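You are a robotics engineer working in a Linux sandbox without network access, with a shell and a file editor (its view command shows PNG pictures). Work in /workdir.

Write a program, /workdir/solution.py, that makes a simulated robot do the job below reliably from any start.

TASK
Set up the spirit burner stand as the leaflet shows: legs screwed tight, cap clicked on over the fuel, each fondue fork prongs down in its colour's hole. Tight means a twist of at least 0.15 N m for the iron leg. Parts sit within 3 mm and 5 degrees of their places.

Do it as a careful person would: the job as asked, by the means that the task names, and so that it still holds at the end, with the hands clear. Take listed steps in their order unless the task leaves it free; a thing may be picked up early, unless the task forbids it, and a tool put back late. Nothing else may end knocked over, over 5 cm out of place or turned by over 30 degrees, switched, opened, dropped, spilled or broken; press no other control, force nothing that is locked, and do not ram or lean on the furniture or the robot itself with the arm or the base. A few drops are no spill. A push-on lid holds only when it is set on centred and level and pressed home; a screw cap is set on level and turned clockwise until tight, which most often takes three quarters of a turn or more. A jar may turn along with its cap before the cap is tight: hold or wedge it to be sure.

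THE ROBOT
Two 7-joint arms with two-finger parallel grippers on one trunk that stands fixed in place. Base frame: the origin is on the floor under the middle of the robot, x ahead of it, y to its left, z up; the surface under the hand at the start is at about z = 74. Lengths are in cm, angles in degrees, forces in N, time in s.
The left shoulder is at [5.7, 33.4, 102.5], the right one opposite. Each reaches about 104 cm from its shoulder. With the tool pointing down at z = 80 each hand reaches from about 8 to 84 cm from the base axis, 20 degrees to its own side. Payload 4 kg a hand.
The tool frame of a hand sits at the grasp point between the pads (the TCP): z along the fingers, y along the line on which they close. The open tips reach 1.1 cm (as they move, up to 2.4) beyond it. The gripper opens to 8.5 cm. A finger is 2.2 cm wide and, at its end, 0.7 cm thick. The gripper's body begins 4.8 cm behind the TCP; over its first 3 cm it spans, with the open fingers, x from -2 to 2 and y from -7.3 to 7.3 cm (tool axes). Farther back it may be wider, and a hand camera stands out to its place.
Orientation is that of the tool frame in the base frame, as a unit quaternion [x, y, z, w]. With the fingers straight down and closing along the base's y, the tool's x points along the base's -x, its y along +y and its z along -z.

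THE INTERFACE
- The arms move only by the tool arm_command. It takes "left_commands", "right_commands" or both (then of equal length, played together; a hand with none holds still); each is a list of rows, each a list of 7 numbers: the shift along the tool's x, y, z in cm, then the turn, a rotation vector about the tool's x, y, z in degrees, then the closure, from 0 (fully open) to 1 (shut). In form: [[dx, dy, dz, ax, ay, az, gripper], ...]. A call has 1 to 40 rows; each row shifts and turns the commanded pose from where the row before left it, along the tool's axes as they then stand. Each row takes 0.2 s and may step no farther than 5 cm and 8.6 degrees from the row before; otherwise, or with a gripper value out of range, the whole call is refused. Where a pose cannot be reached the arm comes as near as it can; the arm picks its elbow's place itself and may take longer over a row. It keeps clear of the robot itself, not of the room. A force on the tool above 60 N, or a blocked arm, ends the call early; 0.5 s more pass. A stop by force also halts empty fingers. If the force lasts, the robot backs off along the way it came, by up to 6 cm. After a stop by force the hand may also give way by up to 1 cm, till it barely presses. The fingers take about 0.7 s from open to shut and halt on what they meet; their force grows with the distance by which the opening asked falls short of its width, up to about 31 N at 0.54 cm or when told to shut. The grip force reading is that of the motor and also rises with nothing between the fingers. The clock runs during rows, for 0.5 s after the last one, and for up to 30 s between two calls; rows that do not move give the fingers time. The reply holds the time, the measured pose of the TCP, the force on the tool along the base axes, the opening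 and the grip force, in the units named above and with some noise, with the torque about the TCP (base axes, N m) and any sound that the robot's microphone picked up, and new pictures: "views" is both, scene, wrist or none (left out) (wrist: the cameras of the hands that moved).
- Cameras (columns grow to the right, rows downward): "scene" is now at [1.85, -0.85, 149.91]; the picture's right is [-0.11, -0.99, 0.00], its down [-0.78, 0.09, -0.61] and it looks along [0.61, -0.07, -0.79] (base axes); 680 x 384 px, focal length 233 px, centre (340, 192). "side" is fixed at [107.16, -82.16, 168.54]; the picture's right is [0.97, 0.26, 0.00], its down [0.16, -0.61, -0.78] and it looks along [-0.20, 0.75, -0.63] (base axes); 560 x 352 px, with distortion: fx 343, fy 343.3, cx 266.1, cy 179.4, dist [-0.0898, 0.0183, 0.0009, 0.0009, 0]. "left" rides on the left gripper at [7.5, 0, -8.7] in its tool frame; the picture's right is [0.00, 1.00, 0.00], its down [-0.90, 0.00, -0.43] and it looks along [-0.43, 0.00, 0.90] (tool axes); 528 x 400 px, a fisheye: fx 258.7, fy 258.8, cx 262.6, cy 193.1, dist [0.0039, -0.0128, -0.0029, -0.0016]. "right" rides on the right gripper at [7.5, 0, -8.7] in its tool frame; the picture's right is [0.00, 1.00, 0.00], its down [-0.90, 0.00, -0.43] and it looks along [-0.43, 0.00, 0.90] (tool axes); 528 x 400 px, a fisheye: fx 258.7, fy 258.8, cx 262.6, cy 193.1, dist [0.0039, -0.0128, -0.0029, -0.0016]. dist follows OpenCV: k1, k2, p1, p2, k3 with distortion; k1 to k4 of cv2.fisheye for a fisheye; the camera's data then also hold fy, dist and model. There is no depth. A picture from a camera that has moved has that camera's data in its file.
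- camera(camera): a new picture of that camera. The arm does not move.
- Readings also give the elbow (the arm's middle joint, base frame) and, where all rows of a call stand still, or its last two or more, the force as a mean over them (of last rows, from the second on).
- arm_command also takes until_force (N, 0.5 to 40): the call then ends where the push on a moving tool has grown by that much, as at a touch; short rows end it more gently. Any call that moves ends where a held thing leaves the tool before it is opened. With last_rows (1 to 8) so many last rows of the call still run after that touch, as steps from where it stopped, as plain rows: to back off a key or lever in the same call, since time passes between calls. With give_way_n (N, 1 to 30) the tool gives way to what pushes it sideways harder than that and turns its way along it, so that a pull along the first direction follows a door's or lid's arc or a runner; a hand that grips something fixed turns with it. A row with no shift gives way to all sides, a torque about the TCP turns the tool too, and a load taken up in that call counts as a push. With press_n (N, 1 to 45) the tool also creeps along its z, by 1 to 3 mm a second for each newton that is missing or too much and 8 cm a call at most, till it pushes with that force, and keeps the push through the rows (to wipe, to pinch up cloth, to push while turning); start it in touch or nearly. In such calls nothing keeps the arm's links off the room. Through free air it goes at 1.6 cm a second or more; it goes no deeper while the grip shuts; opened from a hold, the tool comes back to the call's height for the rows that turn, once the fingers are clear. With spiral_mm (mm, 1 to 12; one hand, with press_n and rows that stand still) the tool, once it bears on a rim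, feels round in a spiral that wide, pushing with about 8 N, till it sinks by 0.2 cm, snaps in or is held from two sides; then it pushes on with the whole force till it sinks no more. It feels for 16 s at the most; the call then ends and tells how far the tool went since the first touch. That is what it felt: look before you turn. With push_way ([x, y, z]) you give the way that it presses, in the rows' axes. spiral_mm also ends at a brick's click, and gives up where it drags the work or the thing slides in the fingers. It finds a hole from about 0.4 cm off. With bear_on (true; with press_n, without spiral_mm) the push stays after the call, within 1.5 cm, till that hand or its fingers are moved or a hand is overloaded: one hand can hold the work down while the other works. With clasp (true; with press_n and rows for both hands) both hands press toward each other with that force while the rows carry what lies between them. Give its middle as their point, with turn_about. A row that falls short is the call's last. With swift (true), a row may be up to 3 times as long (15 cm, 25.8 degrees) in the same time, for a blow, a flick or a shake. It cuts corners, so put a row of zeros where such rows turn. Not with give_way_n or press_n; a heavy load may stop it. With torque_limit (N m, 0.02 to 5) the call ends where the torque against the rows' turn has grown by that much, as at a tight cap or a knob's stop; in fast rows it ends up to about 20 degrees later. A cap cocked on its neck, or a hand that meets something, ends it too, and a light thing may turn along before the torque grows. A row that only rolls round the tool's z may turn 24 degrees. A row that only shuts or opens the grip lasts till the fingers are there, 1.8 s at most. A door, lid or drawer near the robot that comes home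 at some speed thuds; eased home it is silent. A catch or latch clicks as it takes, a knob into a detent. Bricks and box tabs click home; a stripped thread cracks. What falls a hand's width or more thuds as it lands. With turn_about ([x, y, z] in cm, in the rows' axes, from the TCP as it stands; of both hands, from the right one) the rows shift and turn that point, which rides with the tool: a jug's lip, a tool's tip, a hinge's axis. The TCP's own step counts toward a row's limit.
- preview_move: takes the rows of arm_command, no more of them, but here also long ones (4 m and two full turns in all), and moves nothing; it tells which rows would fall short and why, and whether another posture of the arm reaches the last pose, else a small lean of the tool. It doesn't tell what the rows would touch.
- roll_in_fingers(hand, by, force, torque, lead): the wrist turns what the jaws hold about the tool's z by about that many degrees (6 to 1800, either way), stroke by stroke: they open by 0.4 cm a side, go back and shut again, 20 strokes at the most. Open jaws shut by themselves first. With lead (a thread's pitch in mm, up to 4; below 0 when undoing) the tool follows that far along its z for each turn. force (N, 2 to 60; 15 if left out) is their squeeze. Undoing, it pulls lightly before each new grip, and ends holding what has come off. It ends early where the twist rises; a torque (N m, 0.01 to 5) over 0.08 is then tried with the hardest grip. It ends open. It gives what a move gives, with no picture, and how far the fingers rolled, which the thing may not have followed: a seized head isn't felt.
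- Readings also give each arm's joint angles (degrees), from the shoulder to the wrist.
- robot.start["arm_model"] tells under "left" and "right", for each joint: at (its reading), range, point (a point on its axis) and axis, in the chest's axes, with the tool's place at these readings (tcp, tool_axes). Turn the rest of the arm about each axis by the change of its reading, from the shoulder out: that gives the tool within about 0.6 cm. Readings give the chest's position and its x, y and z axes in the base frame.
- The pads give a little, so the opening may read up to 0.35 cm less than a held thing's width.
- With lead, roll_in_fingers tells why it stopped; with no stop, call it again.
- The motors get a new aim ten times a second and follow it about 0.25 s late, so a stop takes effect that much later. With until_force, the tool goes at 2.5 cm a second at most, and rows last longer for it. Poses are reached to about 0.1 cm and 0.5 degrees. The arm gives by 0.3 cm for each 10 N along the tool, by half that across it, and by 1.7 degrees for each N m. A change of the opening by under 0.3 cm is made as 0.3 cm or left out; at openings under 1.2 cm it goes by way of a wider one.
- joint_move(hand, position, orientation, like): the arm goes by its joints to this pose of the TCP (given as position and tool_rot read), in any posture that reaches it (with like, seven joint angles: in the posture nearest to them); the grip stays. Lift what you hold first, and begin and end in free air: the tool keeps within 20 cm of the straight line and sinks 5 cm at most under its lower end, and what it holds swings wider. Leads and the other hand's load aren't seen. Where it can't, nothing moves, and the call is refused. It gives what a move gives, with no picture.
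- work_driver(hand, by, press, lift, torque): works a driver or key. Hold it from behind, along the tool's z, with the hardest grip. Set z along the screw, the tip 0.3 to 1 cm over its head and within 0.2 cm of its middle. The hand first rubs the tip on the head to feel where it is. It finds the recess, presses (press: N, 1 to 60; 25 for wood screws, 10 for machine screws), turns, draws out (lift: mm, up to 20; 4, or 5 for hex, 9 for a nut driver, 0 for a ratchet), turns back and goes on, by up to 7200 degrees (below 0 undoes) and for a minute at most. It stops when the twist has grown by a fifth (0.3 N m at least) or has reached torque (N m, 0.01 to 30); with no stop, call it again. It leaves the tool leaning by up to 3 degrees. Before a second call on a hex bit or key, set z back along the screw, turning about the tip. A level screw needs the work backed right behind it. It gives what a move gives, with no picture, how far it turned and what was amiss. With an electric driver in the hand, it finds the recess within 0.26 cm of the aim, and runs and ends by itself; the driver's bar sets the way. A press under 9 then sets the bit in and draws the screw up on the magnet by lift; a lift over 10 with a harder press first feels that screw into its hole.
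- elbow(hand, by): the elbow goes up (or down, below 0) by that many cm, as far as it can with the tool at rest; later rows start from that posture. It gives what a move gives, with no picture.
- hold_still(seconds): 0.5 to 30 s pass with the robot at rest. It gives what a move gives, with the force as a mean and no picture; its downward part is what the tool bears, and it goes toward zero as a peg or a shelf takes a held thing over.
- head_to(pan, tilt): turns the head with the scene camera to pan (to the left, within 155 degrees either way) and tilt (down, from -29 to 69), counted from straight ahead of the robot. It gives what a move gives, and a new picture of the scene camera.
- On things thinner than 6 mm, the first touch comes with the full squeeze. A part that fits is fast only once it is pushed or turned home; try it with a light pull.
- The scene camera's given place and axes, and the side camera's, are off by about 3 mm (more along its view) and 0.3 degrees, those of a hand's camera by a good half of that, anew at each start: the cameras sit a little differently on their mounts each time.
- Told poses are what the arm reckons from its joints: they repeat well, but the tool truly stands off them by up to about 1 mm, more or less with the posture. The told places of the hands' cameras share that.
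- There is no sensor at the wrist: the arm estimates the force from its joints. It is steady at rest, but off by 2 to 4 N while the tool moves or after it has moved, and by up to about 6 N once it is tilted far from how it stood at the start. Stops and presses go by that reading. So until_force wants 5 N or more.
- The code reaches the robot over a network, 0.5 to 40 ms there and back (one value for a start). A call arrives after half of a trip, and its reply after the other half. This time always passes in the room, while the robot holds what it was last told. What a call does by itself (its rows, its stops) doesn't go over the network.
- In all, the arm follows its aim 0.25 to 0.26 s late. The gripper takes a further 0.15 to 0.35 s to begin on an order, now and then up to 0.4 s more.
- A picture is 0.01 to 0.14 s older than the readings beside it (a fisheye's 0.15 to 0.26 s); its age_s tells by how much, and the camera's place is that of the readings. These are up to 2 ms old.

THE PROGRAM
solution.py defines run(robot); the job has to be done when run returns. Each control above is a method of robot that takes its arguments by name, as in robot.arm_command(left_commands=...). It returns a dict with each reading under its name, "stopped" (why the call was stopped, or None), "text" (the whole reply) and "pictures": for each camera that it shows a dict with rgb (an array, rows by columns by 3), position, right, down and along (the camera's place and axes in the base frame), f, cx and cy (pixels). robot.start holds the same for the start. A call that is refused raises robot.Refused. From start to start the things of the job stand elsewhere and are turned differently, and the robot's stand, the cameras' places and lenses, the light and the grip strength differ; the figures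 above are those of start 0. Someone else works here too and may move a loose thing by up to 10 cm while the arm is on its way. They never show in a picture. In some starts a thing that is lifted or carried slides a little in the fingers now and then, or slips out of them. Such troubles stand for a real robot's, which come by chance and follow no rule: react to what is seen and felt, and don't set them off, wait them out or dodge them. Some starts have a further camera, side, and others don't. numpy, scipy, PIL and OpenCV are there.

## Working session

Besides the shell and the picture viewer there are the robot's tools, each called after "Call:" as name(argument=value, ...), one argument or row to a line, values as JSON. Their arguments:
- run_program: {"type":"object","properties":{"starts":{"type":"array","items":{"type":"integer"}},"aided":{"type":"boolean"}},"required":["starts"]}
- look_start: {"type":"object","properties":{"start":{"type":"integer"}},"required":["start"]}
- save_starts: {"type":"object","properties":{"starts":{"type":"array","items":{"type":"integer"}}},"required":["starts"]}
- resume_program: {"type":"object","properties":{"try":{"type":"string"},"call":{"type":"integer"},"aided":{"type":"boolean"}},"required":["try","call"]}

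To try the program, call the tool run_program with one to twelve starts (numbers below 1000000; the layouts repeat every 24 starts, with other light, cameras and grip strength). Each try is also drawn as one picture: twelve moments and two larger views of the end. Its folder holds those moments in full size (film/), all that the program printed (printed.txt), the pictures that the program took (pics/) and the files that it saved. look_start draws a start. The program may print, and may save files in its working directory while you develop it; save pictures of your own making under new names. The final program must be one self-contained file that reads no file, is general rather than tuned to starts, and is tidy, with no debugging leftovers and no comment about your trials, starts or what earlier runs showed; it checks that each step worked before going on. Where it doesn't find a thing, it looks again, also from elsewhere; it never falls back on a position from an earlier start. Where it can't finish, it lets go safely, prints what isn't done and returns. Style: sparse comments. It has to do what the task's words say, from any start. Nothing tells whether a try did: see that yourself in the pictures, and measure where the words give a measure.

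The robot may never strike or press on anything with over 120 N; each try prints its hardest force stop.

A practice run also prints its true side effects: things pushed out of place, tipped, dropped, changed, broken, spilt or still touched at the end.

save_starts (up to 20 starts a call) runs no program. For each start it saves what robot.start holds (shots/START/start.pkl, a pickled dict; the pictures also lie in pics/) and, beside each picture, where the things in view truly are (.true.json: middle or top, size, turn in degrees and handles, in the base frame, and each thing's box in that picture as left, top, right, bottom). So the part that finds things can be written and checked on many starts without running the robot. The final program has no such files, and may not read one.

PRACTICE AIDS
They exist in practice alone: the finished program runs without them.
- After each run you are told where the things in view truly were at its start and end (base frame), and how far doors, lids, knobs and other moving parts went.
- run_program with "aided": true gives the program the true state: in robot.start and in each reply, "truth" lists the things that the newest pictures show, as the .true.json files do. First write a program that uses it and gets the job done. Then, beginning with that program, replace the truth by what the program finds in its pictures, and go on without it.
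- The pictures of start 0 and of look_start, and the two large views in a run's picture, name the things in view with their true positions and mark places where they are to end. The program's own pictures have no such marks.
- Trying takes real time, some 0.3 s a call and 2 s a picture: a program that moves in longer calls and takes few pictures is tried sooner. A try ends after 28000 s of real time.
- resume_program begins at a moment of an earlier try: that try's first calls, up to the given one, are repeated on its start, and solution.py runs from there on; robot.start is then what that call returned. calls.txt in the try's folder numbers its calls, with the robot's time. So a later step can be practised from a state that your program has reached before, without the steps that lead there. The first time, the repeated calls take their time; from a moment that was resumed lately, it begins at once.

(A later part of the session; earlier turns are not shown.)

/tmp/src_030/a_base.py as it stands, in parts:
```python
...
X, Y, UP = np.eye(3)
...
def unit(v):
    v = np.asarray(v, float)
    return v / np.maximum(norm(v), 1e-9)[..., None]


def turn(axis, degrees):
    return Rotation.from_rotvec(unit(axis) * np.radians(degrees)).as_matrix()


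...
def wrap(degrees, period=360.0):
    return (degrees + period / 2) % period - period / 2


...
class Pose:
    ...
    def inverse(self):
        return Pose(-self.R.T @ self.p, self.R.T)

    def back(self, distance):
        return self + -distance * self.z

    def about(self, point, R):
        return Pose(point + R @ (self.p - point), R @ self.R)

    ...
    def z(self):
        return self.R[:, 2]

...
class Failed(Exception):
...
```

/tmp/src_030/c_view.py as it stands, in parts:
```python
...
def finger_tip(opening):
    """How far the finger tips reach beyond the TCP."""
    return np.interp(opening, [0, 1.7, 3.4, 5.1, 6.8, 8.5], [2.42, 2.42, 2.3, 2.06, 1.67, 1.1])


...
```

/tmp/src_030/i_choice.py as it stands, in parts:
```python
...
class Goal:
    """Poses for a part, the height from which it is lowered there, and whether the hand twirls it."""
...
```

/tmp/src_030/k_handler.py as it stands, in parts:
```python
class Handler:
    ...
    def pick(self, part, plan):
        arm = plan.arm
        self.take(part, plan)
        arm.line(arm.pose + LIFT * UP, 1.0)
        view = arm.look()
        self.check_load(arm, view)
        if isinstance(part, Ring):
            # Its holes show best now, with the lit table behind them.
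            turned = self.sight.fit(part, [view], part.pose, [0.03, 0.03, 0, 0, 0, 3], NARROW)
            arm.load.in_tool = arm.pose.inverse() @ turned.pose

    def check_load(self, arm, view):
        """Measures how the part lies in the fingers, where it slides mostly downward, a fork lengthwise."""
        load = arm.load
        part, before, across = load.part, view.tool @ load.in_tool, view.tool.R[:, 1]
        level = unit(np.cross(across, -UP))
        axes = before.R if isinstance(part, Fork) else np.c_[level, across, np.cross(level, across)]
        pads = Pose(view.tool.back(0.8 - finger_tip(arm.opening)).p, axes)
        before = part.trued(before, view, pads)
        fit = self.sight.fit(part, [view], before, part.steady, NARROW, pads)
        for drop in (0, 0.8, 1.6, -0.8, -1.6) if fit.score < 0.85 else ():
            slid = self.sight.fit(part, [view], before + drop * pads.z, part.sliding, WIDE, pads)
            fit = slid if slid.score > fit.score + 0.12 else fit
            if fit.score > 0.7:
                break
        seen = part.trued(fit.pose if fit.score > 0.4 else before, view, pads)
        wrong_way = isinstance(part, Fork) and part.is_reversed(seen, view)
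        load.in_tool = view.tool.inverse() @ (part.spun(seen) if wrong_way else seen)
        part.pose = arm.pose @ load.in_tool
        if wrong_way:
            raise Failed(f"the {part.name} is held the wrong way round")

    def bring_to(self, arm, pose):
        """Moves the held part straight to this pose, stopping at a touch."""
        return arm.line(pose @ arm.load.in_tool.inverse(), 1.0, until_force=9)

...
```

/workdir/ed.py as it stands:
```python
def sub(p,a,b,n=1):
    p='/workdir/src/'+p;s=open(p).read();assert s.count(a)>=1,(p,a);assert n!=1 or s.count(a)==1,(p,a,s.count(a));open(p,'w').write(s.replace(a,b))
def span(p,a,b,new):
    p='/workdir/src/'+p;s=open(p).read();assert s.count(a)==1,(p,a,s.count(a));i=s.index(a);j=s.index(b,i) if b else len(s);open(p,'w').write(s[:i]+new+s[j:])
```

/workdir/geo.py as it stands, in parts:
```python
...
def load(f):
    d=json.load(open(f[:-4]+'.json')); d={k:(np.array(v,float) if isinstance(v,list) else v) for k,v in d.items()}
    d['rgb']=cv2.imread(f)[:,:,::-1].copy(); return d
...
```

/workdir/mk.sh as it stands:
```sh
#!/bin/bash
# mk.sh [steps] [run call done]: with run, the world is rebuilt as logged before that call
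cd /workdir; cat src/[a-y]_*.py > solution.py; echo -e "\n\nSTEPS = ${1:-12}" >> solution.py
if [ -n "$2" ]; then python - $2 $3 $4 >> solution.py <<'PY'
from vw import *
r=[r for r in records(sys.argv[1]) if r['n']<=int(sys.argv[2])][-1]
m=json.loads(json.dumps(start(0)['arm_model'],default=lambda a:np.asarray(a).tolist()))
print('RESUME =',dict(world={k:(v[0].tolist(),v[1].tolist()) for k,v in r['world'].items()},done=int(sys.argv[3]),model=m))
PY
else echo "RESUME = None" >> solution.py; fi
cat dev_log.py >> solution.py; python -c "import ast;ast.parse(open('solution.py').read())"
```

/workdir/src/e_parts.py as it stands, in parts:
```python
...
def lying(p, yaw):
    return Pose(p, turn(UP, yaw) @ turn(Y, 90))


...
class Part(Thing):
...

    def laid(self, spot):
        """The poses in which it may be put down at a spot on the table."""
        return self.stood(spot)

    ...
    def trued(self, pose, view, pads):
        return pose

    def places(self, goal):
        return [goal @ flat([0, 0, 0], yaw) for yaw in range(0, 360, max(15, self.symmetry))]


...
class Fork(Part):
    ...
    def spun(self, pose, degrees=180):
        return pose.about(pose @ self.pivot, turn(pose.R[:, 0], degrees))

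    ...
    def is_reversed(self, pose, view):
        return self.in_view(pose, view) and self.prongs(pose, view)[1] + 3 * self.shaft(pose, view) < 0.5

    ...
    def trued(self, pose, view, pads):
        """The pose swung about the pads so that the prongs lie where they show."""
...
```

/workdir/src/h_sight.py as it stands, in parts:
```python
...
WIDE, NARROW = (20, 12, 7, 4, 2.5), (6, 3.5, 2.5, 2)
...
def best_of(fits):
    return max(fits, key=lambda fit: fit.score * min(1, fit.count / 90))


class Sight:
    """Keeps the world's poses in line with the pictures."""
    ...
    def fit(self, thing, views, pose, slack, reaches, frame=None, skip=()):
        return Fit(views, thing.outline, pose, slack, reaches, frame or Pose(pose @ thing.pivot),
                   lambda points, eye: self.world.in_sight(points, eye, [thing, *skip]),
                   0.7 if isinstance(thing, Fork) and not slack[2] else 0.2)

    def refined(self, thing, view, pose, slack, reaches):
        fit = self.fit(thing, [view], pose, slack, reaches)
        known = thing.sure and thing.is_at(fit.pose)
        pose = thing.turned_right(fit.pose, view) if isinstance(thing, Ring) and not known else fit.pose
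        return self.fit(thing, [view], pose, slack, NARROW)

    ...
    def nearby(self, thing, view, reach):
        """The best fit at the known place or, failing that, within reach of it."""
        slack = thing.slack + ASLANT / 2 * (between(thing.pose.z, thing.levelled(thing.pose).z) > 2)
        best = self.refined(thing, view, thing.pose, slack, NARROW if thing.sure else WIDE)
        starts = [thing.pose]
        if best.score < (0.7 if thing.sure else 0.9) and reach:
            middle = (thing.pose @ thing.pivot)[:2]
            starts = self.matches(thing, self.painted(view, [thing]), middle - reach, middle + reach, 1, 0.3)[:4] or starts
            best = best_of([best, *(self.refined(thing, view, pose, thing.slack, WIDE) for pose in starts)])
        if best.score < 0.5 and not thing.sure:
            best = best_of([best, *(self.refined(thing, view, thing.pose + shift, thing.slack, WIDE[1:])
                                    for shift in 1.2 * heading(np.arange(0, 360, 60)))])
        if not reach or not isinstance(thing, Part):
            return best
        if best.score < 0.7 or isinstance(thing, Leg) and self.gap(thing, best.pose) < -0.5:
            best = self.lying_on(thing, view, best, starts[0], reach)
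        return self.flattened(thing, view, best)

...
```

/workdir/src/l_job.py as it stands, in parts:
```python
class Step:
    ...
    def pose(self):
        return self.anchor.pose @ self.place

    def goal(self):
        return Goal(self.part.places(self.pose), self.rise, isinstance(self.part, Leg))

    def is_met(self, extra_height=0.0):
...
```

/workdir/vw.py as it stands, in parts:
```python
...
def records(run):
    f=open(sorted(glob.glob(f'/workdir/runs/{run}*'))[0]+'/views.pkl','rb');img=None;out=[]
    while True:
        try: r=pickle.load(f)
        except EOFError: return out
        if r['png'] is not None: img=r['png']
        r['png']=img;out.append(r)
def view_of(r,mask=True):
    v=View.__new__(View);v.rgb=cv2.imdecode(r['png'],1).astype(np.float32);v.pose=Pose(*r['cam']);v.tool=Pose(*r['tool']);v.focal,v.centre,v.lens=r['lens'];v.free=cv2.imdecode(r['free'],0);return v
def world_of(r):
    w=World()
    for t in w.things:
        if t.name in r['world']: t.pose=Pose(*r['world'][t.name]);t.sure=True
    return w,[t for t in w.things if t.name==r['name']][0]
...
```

```bash
cd /workdir && grep -n "c9[4-9][0-9]\]\|c100[0-9]\]" runs/030_start101/log.txt | cut -c1-220 | head -50; python vw.py 030_start101 956f 959f 1001f
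```

```text
329:[1657s c941]   locate yellow fork True 0.96/101 at [47.03 29.31 74.55] by [0.03 0.01 0.  ] 0.0deg
330:[1661s c946]   grasped 1.08
331:[1664s c949]     fit yellow fork hand 0.81/62 [ 0.   -0.01  0.01 -0.04  0.   -0.  ] sd [0.01 0.01 0.02 0.11 0.15 0.2 ]
332:[1664s c949]     fit yellow fork hand 0.81/62 [ 0.   -0.01  0.01 -0.06  0.01 -0.01] sd [0.06 0.01 0.03 0.13 0.5  0.5 ]
333:[1674s c956]     fit yellow fork hand 1.00/16 [-0.   -0.03  0.   -0.02 -0.   -0.  ] sd [0.01 0.02 0.1  0.17 0.15 0.2 ]
334:[1674s c956]     fit board aim 0.82/68 [ 0.13  0.11  0.    0.    0.   -0.12] sd [0.04 0.03 0.   0.   0.   0.28]
335:[1676s c959]     fit yellow fork hand 0.00/10 [0. 0. 0. 0. 0. 0.] sd [0.01 0.05 0.1  0.2  0.15 0.2 ]
336:[1676s c959]     fit yellow fork hand 0.00/10 [0. 0. 0. 0. 0. 0.] sd [0.06 0.1  0.8  0.5  0.5  0.5 ]
337:[1676s c959]     fit yellow fork hand 0.00/8 [0. 0. 0. 0. 0. 0.] sd [0.06 0.1  0.8  0.5  0.5  0.5 ]
338:[1676s c959]     fit yellow fork hand 0.00/9 [0. 0. 0. 0. 0. 0.] sd [0.06 0.1  0.8  0.5  0.5  0.5 ]
339:[1676s c959]     fit yellow fork hand 0.00/8 [0. 0. 0. 0. 0. 0.] sd [0.06 0.1  0.8  0.5  0.5  0.5 ]
340:[1676s c959]     fit yellow fork hand 0.00/8 [0. 0. 0. 0. 0. 0.] sd [0.06 0.1  0.8  0.5  0.5  0.5 ]
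341:[1676s c959] !! 1676 s: the yellow fork is held the wrong way round
342:[1690s c966]     fit yellow fork hand 0.83/30 [-0.   -0.02  0.03  0.03 -0.   -0.  ] sd [0.01 0.02 0.03 0.18 0.15 0.2 ]
343:[1690s c966]     fit yellow fork hand 0.72/32 [ 0.   -0.02  0.25  0.06 -0.   -0.01] sd [0.06 0.02 0.03 0.29 0.5  0.5 ]
344:[1697s c972]   LOWERED yellow fork 0.11 off [-0.06 -0.04] F [-0.3  0.6  3.2]
345:[1700s c976]   locate yellow fork True 0.85/106 at [ 48.95 -34.77  74.55] by [-0.05 -0.27  0.  ] 0.2deg
346:[1710s c983] survey unsure: [] missing: []
347:[1710s c983] grasp yellow fork right cost 4.4 tilt 45 to [ 63.97 -18.29  76.05]
348:[1716s c987]   locate yellow fork True 0.81/153 at [ 48.98 -34.53  74.55] by [ 0.03  0.24 -0.  ] 0.1deg
349:[1720s c990]   locate yellow fork True 0.74/129 at [ 48.99 -34.62  74.55] by [ 0.01 -0.09  0.  ] 0.0deg
350:[1723s c993]   locate yellow fork True 0.72/101 at [ 48.98 -34.59  74.55] by [-0.01  0.02 -0.  ] 0.0deg
351:[1728s c998]   grasped 1.08
352:[1731s c1001]     fit yellow fork hand 0.54/59 [ 0.   -0.01  0.14  0.01 -0.01 -0.  ] sd [0.01 0.02 0.02 0.16 0.15 0.2 ]
353:[1731s c1001]     fit yellow fork hand 0.54/61 [ 0.   -0.01  0.15 -0.03  0.01 -0.01] sd [0.06 0.02 0.03 0.24 0.5  0.5 ]
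354:[1731s c1001]     fit yellow fork hand 0.56/61 [ 0.   -0.01 -0.65 -0.02  0.01 -0.01] sd [0.06 0.02 0.03 0.25 0.5  0.5 ]
355:[1731s c1001]     fit yellow fork hand 0.40/52 [ 0.   -0.04  0.01 -0.23  0.02 -0.02] sd [0.06 0.02 0.8  0.2  0.5  0.5 ]
356:[1731s c1001]     fit yellow fork hand 0.54/61 [ 0.   -0.01  0.95 -0.03 -0.01 -0.01] sd [0.06 0.02 0.03 0.24 0.5  0.5 ]
357:[1731s c1001]     fit yellow fork hand 0.27/73 [ 0.   -0.01  0.   -0.06  0.   -0.01] sd [0.06 0.02 0.53 0.24 0.5  0.5 ]
358:[1731s c1001] !! 1731 s: the yellow fork is held the wrong way round
359:[1737s c1005]     fit yellow fork hand 0.92/26 [-0.   -0.01  0.03 -0.03 -0.   -0.  ] sd [0.01 0.02 0.02 0.18 0.15 0.2 ]
360:[1743s c1009]   LOWERED yellow fork -0.08 off [0.05 0.07] F [-1.3  0.3 -3. ]
```

View /workdir/v/a.png

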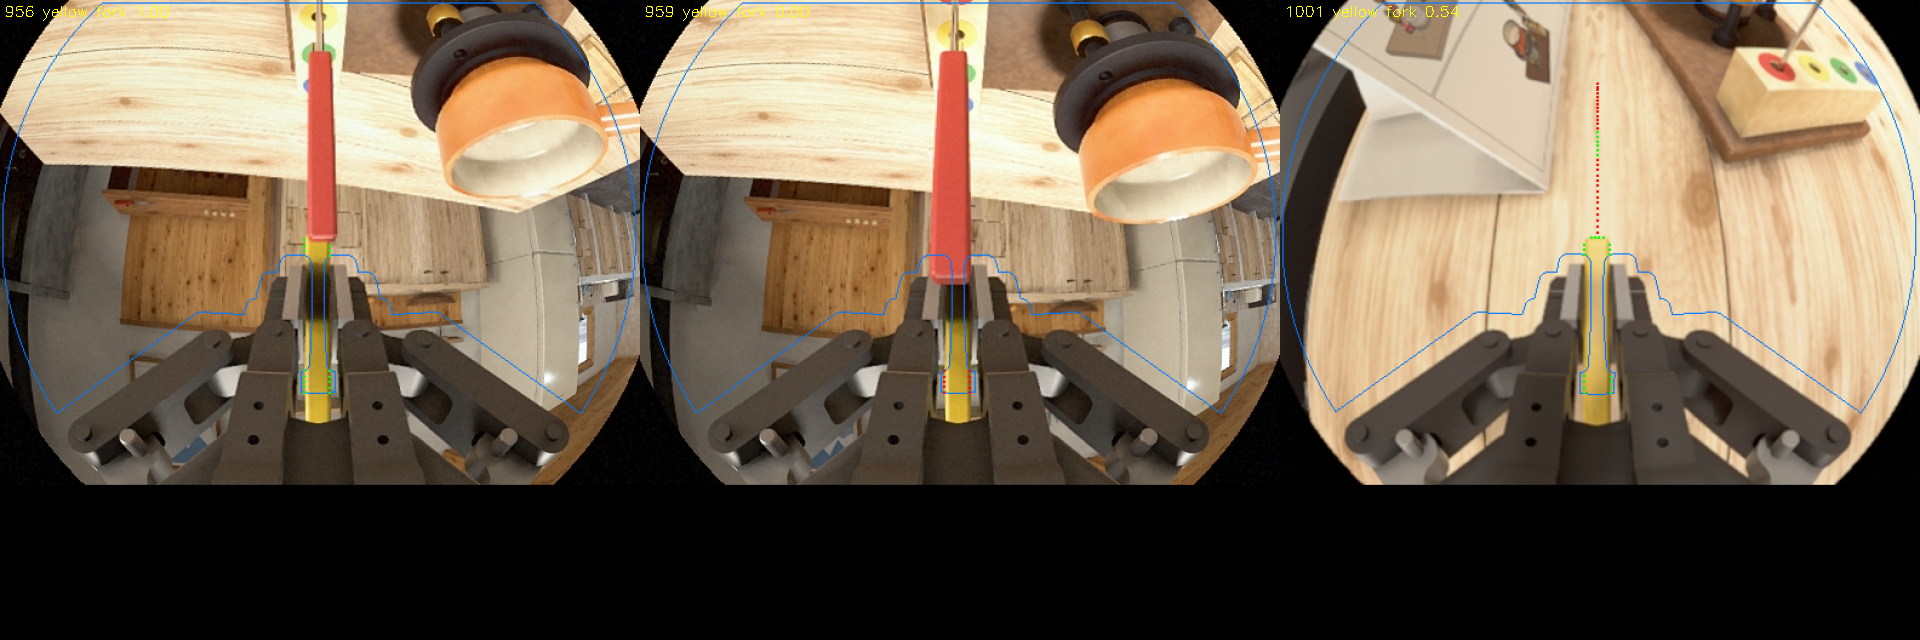

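```bash
cd /workdir && grep -n "c50[0-9]\]\|c5[34][0-9]\]" runs/030_start101/log.txt | cut -c1-200 | head -40; cat t45.py; python vw.py 030_start101 504f 541f 545f
```

```text
156:[811s c501]   grasped 2.6
157:[812s c502]   stopped arm_command stopped in row 5 (right hand): the held thing left the tool; the commanded pose is now the measured one
158:[814s c504]     fit leg 2 hand 0.32/62 [ 0.    0.01  0.01 -0.01  0.01 -0.  ] sd [0.01 0.02 0.07 0.19 0.15 0.2 ]
159:[814s c504]     fit leg 2 hand 0.29/62 [-0.01  0.01 -0.02 -0.04  0.61  0.  ] sd [0.13 0.04 0.16 0.45 0.98 0.5 ]
160:[814s c504]     fit leg 2 hand 0.31/62 [-0.03  0.01 -0.8  -0.06  0.65  0.  ] sd [0.14 0.04 0.15 0.44 0.95 0.5 ]
161:[814s c504]     fit leg 2 hand 0.88/77 [ 0.13 -0.03  1.75  0.37  0.76  0.  ] sd [0.1  0.02 0.16 0.25 0.47 0.5 ]
162:[814s c504] !! 814 s: the leg 2 has slid too far to be screwed in
163:[819s c508]     fit leg 2 hand 0.96/77 [ 0.   -0.   -0.01  0.03  0.    0.  ] sd [0.01 0.02 0.04 0.15 0.13 0.2 ]
169:[852s c530]   locate leg 2 True 0.78/115 at [ 51.94 -17.88  78.7 ] by [0.01 0.02 0.  ] 0.0deg
170:[855s c533]   locate leg 2 True 0.83/126 at [ 51.96 -17.9   78.7 ] by [ 0.02 -0.02  0.  ] 0.0deg
171:[860s c538]   grasped 2.6
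172:[862s c539]   stopped arm_command stopped in row 5 (right hand): the held thing left the tool; the commanded pose is now the measured one
173:[863s c541]     fit leg 2 hand 0.10/62 [-0.   -0.   -0.01  0.   -0.   -0.  ] sd [0.01 0.04 0.09 0.19 0.15 0.2 ]
174:[863s c541]     fit leg 2 hand 0.44/48 [-0.02  0.11 -0.21 -0.2  -3.62 -0.01] sd [0.14 0.04 0.16 0.36 0.88 0.5 ]
175:[863s c541]     fit leg 2 hand 0.39/77 [ 0.03  0.12  1.11 -0.35  4.27  0.02] sd [0.13 0.03 0.19 0.34 0.84 0.5 ]
176:[863s c541]     fit leg 2 hand 0.36/77 [-0.01  0.12  0.29 -0.38  4.17  0.02] sd [0.13 0.04 0.18 0.34 0.77 0.5 ]
177:[863s c541]     fit leg 2 hand 0.39/46 [ 0.02  0.1   0.46 -0.17 -4.23 -0.01] sd [0.14 0.04 0.19 0.36 1.01 0.5 ]
178:[863s c541]     fit leg 2 hand 0.59/27 [ -0.04   0.    -0.57  -0.01 -11.5   -0.  ] sd [0.15 0.05 0.17 0.47 1.02 0.5 ]
179:[863s c541] !! 863 s: the leg 2 has slid too far to be screwed in
180:[868s c545]     fit leg 2 hand 0.33/24 [-0.   -0.   -0.03  0.   -0.01  0.  ] sd [0.01 0.04 0.08 0.2  0.15 0.2 ]
181:[868s c545]     fit leg 2 hand 0.69/29 [ 0.01 -0.03  0.03  0.06 -1.54  0.  ] sd [0.14 0.04 0.25 0.37 1.17 0.5 ]
182:[868s c545]     fit leg 2 hand 0.68/28 [-0.03 -0.03 -0.67  0.08 -1.11  0.  ] sd [0.14 0.04 0.23 0.38 1.09 0.5 ]
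183:[868s c545]     fit leg 2 hand 0.62/21 [ 0.01 -0.04  0.29  0.08 -7.21  0.01] sd [0.14 0.06 0.27 0.47 0.82 0.5 ]
184:[868s c545]     fit leg 2 hand 0.71/28 [ 0.05 -0.04  0.68  0.01 -2.17  0.  ] sd [0.13 0.04 0.28 0.36 1.26 0.5 ]
185:[868s c545]     fit leg 2 hand 0.74/19 [ 0.06 -0.04  0.48 -0.03  6.36  0.  ] sd [0.13 0.03 0.44 0.4  2.69 0.5 ]
186:[870s c546]   LOWERED leg 2 4.08 off [0.2  0.02] F [ 1.6 -1.  -2.3]
187:[874s c549] !! the leg 2 met something on the way down
# replay the locates of logged runs with the present code; report differences
from vw import *
n=0
for d in sorted(glob.glob(f'runs/{sys.argv[1]}*')):
    R=[r for r in records(d[5:]) if r['kind']=='locate']
    log=open(d+'/log.txt').read()
    for r in R:
        w,t=world_of(r)
        if not isinstance(t,Part) or isinstance(t,Fork) and t.stands: continue
        P=Pose(*r['pose'])
        tilted=between(P.z,t.levelled(P).z)>1
        if not(tilted or r['score']<.7): continue
        v=view_of(r);t.sure=False;t.pose=P;t0=time.time();f=Sight(w).nearby(t,v,13);n+=1
        key={'caquelon':'small caquelon'}.get(t.name,t.name.replace(' fork',' dipping fork'));key='iron leg' if isinstance(t,Leg) else key
        def err(p):
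            c=p@{Leg:4.7*UP,Fork:11*UP,Pot:vec(3.45,0,3.4)}.get(type(t),t.middle)
            return min([norm(c-x['centre']) for x in r['truth'] or [] if x['name']==key] or [99])
        tl=between(f.pose.z,t.levelled(f.pose).z)
        if tilted or tl>1 or abs(err(P)-err(f.pose))>.4 and f.score>.5:
            print(d[5:],r['n'],t.name,f"was {r['score']:.2f} e{err(P):.1f} t{between(P.z,t.levelled(P).z):.0f} now {f.score:.2f}/{f.count} e{err(f.pose):.1f} t{tl:.0f} {time.time()-t0:.0f}s",flush=True)
print(n)
```

View /workdir/v/a.png

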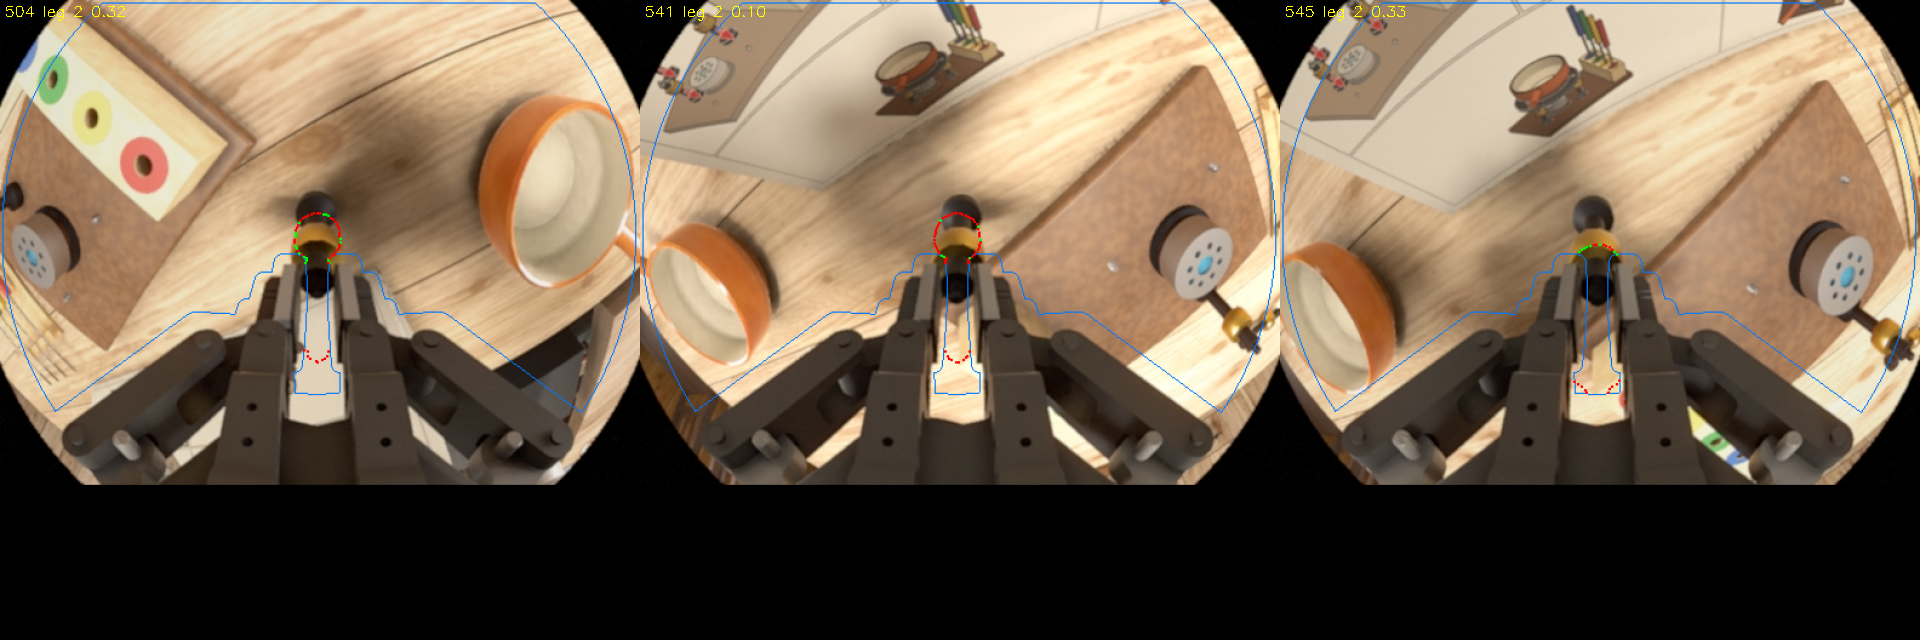

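```bash
cd /workdir && cat > /tmp/e1.py <<'E'
from ed import *
sub('k_handler.py','for drop in (0, 0.8, 1.6, -0.8, -1.6) if','for drop in (0, 0.8, 1.6, 3.2, -0.8, -1.6) if')
span('k_handler.py','        seen = part.trued(fit.pose if fit.score > 0.4','    def bring_to','''        seen = part.trued(fit.pose if fit.score > 0.4 else before, view, pads)
        load.in_tool = view.tool.inverse() @ seen
        part.pose = arm.pose @ load.in_tool

''')
sub('k_handler.py','''            arm.load.in_tool = arm.pose.inverse() @ turned.pose
''','''            arm.load.in_tool = arm.pose.inverse() @ turned.pose
        if isinstance(part, Fork) and part.is_reversed(part.pose, view):
            arm.load.in_tool = part.spun(arm.load.in_tool)
            raise Failed(f"the {part.name} is held the wrong way round")
''')
sub('l_job.py','''        return Goal(self.part.places(self.pose), self.rise, isinstance(self.part, Leg))
''','''        poses = self.part.places(self.pose)
        # Seen along their row, the forks hide each other.
        hidden = [isinstance(self.part, Fork) and abs(wrap(pose.yaw - self.anchor.pose.yaw - 90, 180)) < 20 for pose in poses]
        return Goal(poses, self.rise, isinstance(self.part, Leg), 2.0 * np.array(hidden))
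''')
sub('h_sight.py','''            best = best_of([best, *(self.refined(thing, view, pose, thing.slack, WIDE) for pose in starts)])
''','''            best = best_of([best, *(self.refined(thing, view, pose, thing.slack, WIDE) for pose in starts)])
        if best.score < 0.8 and reach and isinstance(thing, Leg) and best.pose.z[2] < 0.7:
            best = best_of([best, self.refined(thing, view, thing.spun(best.pose), thing.slack, WIDE[1:])])
''')
sub('e_parts.py','''    def laid(self, spot):
        return [lying(spot + 1.25 * UP - 5''','''    def spun(self, pose):
        return pose.about(pose @ (self.collar * UP), turn(UP, 180))

    def laid(self, spot):
        return [lying(spot + 1.25 * UP - 5''')
E
PYTHONPATH=. python /tmp/e1.py && cat > t61.py <<'E'
from vw import *
R=records('030_start101')
for n in (504,541):
    r=[r for r in R if r['n']==n][0];v=view_of(r);w,t=world_of(r);S=Sight(w)
    before=Pose(*r['pose']);across=v.tool.R[:,1];level=unit(np.cross(across,-UP));pads=Pose(v.tool.back(0.8-finger_tip(1.4)).p,np.c_[level,across,np.cross(level,across)])
    for d in (1.6,2.4,3.2):
        f=S.fit(t,[v],before+d*pads.z,t.sliding,WIDE,pads);print(n,d,round(f.score,2),f.count,f.shift)
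E
python t61.py; timeout 550 python t45.py 030_start97
```

```text
504 1.6 0.88 77 [ 0.134 -0.04   1.733  0.375  0.755 -0.   ]
504 2.4 0.88 77 [ 0.097 -0.035  0.972  0.37   0.858 -0.   ]
504 3.2 0.86 78 [ 0.061 -0.031  0.205  0.365  0.945 -0.001]
541 1.6 0.36 77 [-0.009  0.122  0.298 -0.384  4.163  0.016]
541 2.4 0.8 75 [ 0.008  0.077  0.707 -0.688  0.343  0.002]
541 3.2 0.8 75 [-0.022  0.07  -0.029 -0.674  0.348  0.002]
030_start97 316 leg 2 was 0.64 e99.0 t26 now 0.97/99 e99.0 t0 4s
030_start97 334 leg 2 was 0.71 e99.0 t26 now 1.00/98 e99.0 t0 3s
030_start97 338 leg 2 was 0.65 e99.0 t21 now 0.45/147 e99.0 t0 3s
030_start97 361 leg 2 was 0.67 e99.0 t26 now 0.98/94 e99.0 t0 4s
030_start97 365 leg 2 was 0.62 e99.0 t21 now 0.63/125 e99.0 t20 3s
030_start97 461 leg 2 was 0.43 e99.0 t0 now 0.69/84 e99.0 t2 5s
030_start97 490 leg 3 was 0.66 e99.0 t9 now 0.61/89 e99.0 t8 2s
030_start97 604 leg 3 was 0.66 e99.0 t4 now 0.65/65 e99.0 t5 3s
030_start97 976 leg 3 was 0.94 e99.0 t10 now 1.00/55 e99.0 t11 0s
84
```

```bash
cd /workdir && ./mk.sh 12 && rm -rf /tmp/src_031 && cp -r src /tmp/src_031 && timeout 570 python dry.py x 1 2 5 6 7 9 12 13 17 19 25 26 29 30 31 33 36 37 41 43 2>&1 | cut -c1-200
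```

```text
1 r l r R:leg 1> R:leg 1> r R:leg 2> L:leg 2> r R:leg 3> r r r L: fork> l L: fork> l L: fork> L: fork> l L: fork> l  30s
2 r r l R:leg 1> R:leg 1> r R:leg 2> r R:leg 3> l r r L: fork> l L: fork> l L: fork> l L: fork> l  28s
5 R:leg 3> DRAG l l l L:leg 1> r L:leg 2> r R:leg 3> L:leg 3> r r r L: fork> r L: fork> r L: fork> r L: fork> r  26s
6 R:r cup> DRAG r l l R:leg 1> R:leg 1> r R:leg 2> R:leg 2> r R:leg 3> r r r L: fork> l L: fork> l L: fork> l L: fork> l  16s
7 R:leg 1> DRAG r r r L:leg 1> r R:leg 2> L:leg 2> r R:leg 3> r r r L: fork> l L: fork> l L: fork> l L: fork> l  23s
9 l r l L:leg 1> L:leg 1> l R:leg 2> r L:leg 3> r r r L: fork> l L: fork> l L: fork> l L: fork> l  12s
12 DRAG r l r R:leg 1> R:leg 1> r R:leg 2> R:leg 2> l R:leg 3> r r r L: fork> l L: fork> l L: fork> l L: fork> l  49s
13 r l r R:leg 1> R:leg 1> r R:leg 2> r R:leg 3> r r r L: fork> l L: fork> l L: fork> l L: fork> l  24s
17 l l r L:leg 1> r R:leg 2> r L:leg 3> r r r L: fork> l L: fork> l L: fork> l L: fork> l  14s
19 r l r R:leg 1> L:leg 1> r R:leg 2> r r r r L: fork> l L: fork> l L: fork> l L: fork> l  11s
25 r l l L:leg 1> r R:leg 2> r R:leg 3> r r r L: fork> l L: fork> l L: fork> l L: fork> l  27s
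26 r r l R:leg 1> R:leg 1> r R:leg 2> r R:leg 3> L:leg 3> r r r L: fork> l L: fork> l L: fork> l L: fork> l  35s
29 R:leg 2> R:leg 3> DRAG l l l L:leg 1> r R:leg 2> R:leg 2> r R:leg 3> r r r L: fork> l L: fork> r L: fork> r L: fork> l  20s
30 R:r cup> DRAG r l l R:leg 1> R:leg 1> r R:leg 2> R:leg 2> r R:leg 3> R:leg 3> r r r L: fork> l L: fork> l L: fork> l L: fork> l  18s
31 R:leg 1> DRAG r r r L:leg 1> r R:leg 2> r R:leg 3> L:leg 3> r r r L: fork> l L: fork> l L: fork> l L: fork> l  20s
33 l r l L:leg 1> l R:leg 2> r L:leg 3> r r r L: fork> l L: fork> l L: fork> l L: fork> l  12s
36 DRAG r l r R:leg 1> r R:leg 2> l R:leg 3> r r r L: fork> l L: fork> l L: fork> l L: fork> l  47s
37 r l r R:leg 1> r R:leg 2> r R:leg 3> r r r L: fork> l L: fork> l L: fork> l L: fork> l  22s
41 l l r R:leg 1> L:leg 1> r R:leg 2> r R:leg 3> r r r L: fork> l L: fork> l L: fork> l L: fork> l  14s
43 r l r R:leg 1> L:leg 1> r R:leg 2> L:leg 2> r r r r L: fork> l L: fork> l L: fork> l L: fork> l  13s
```

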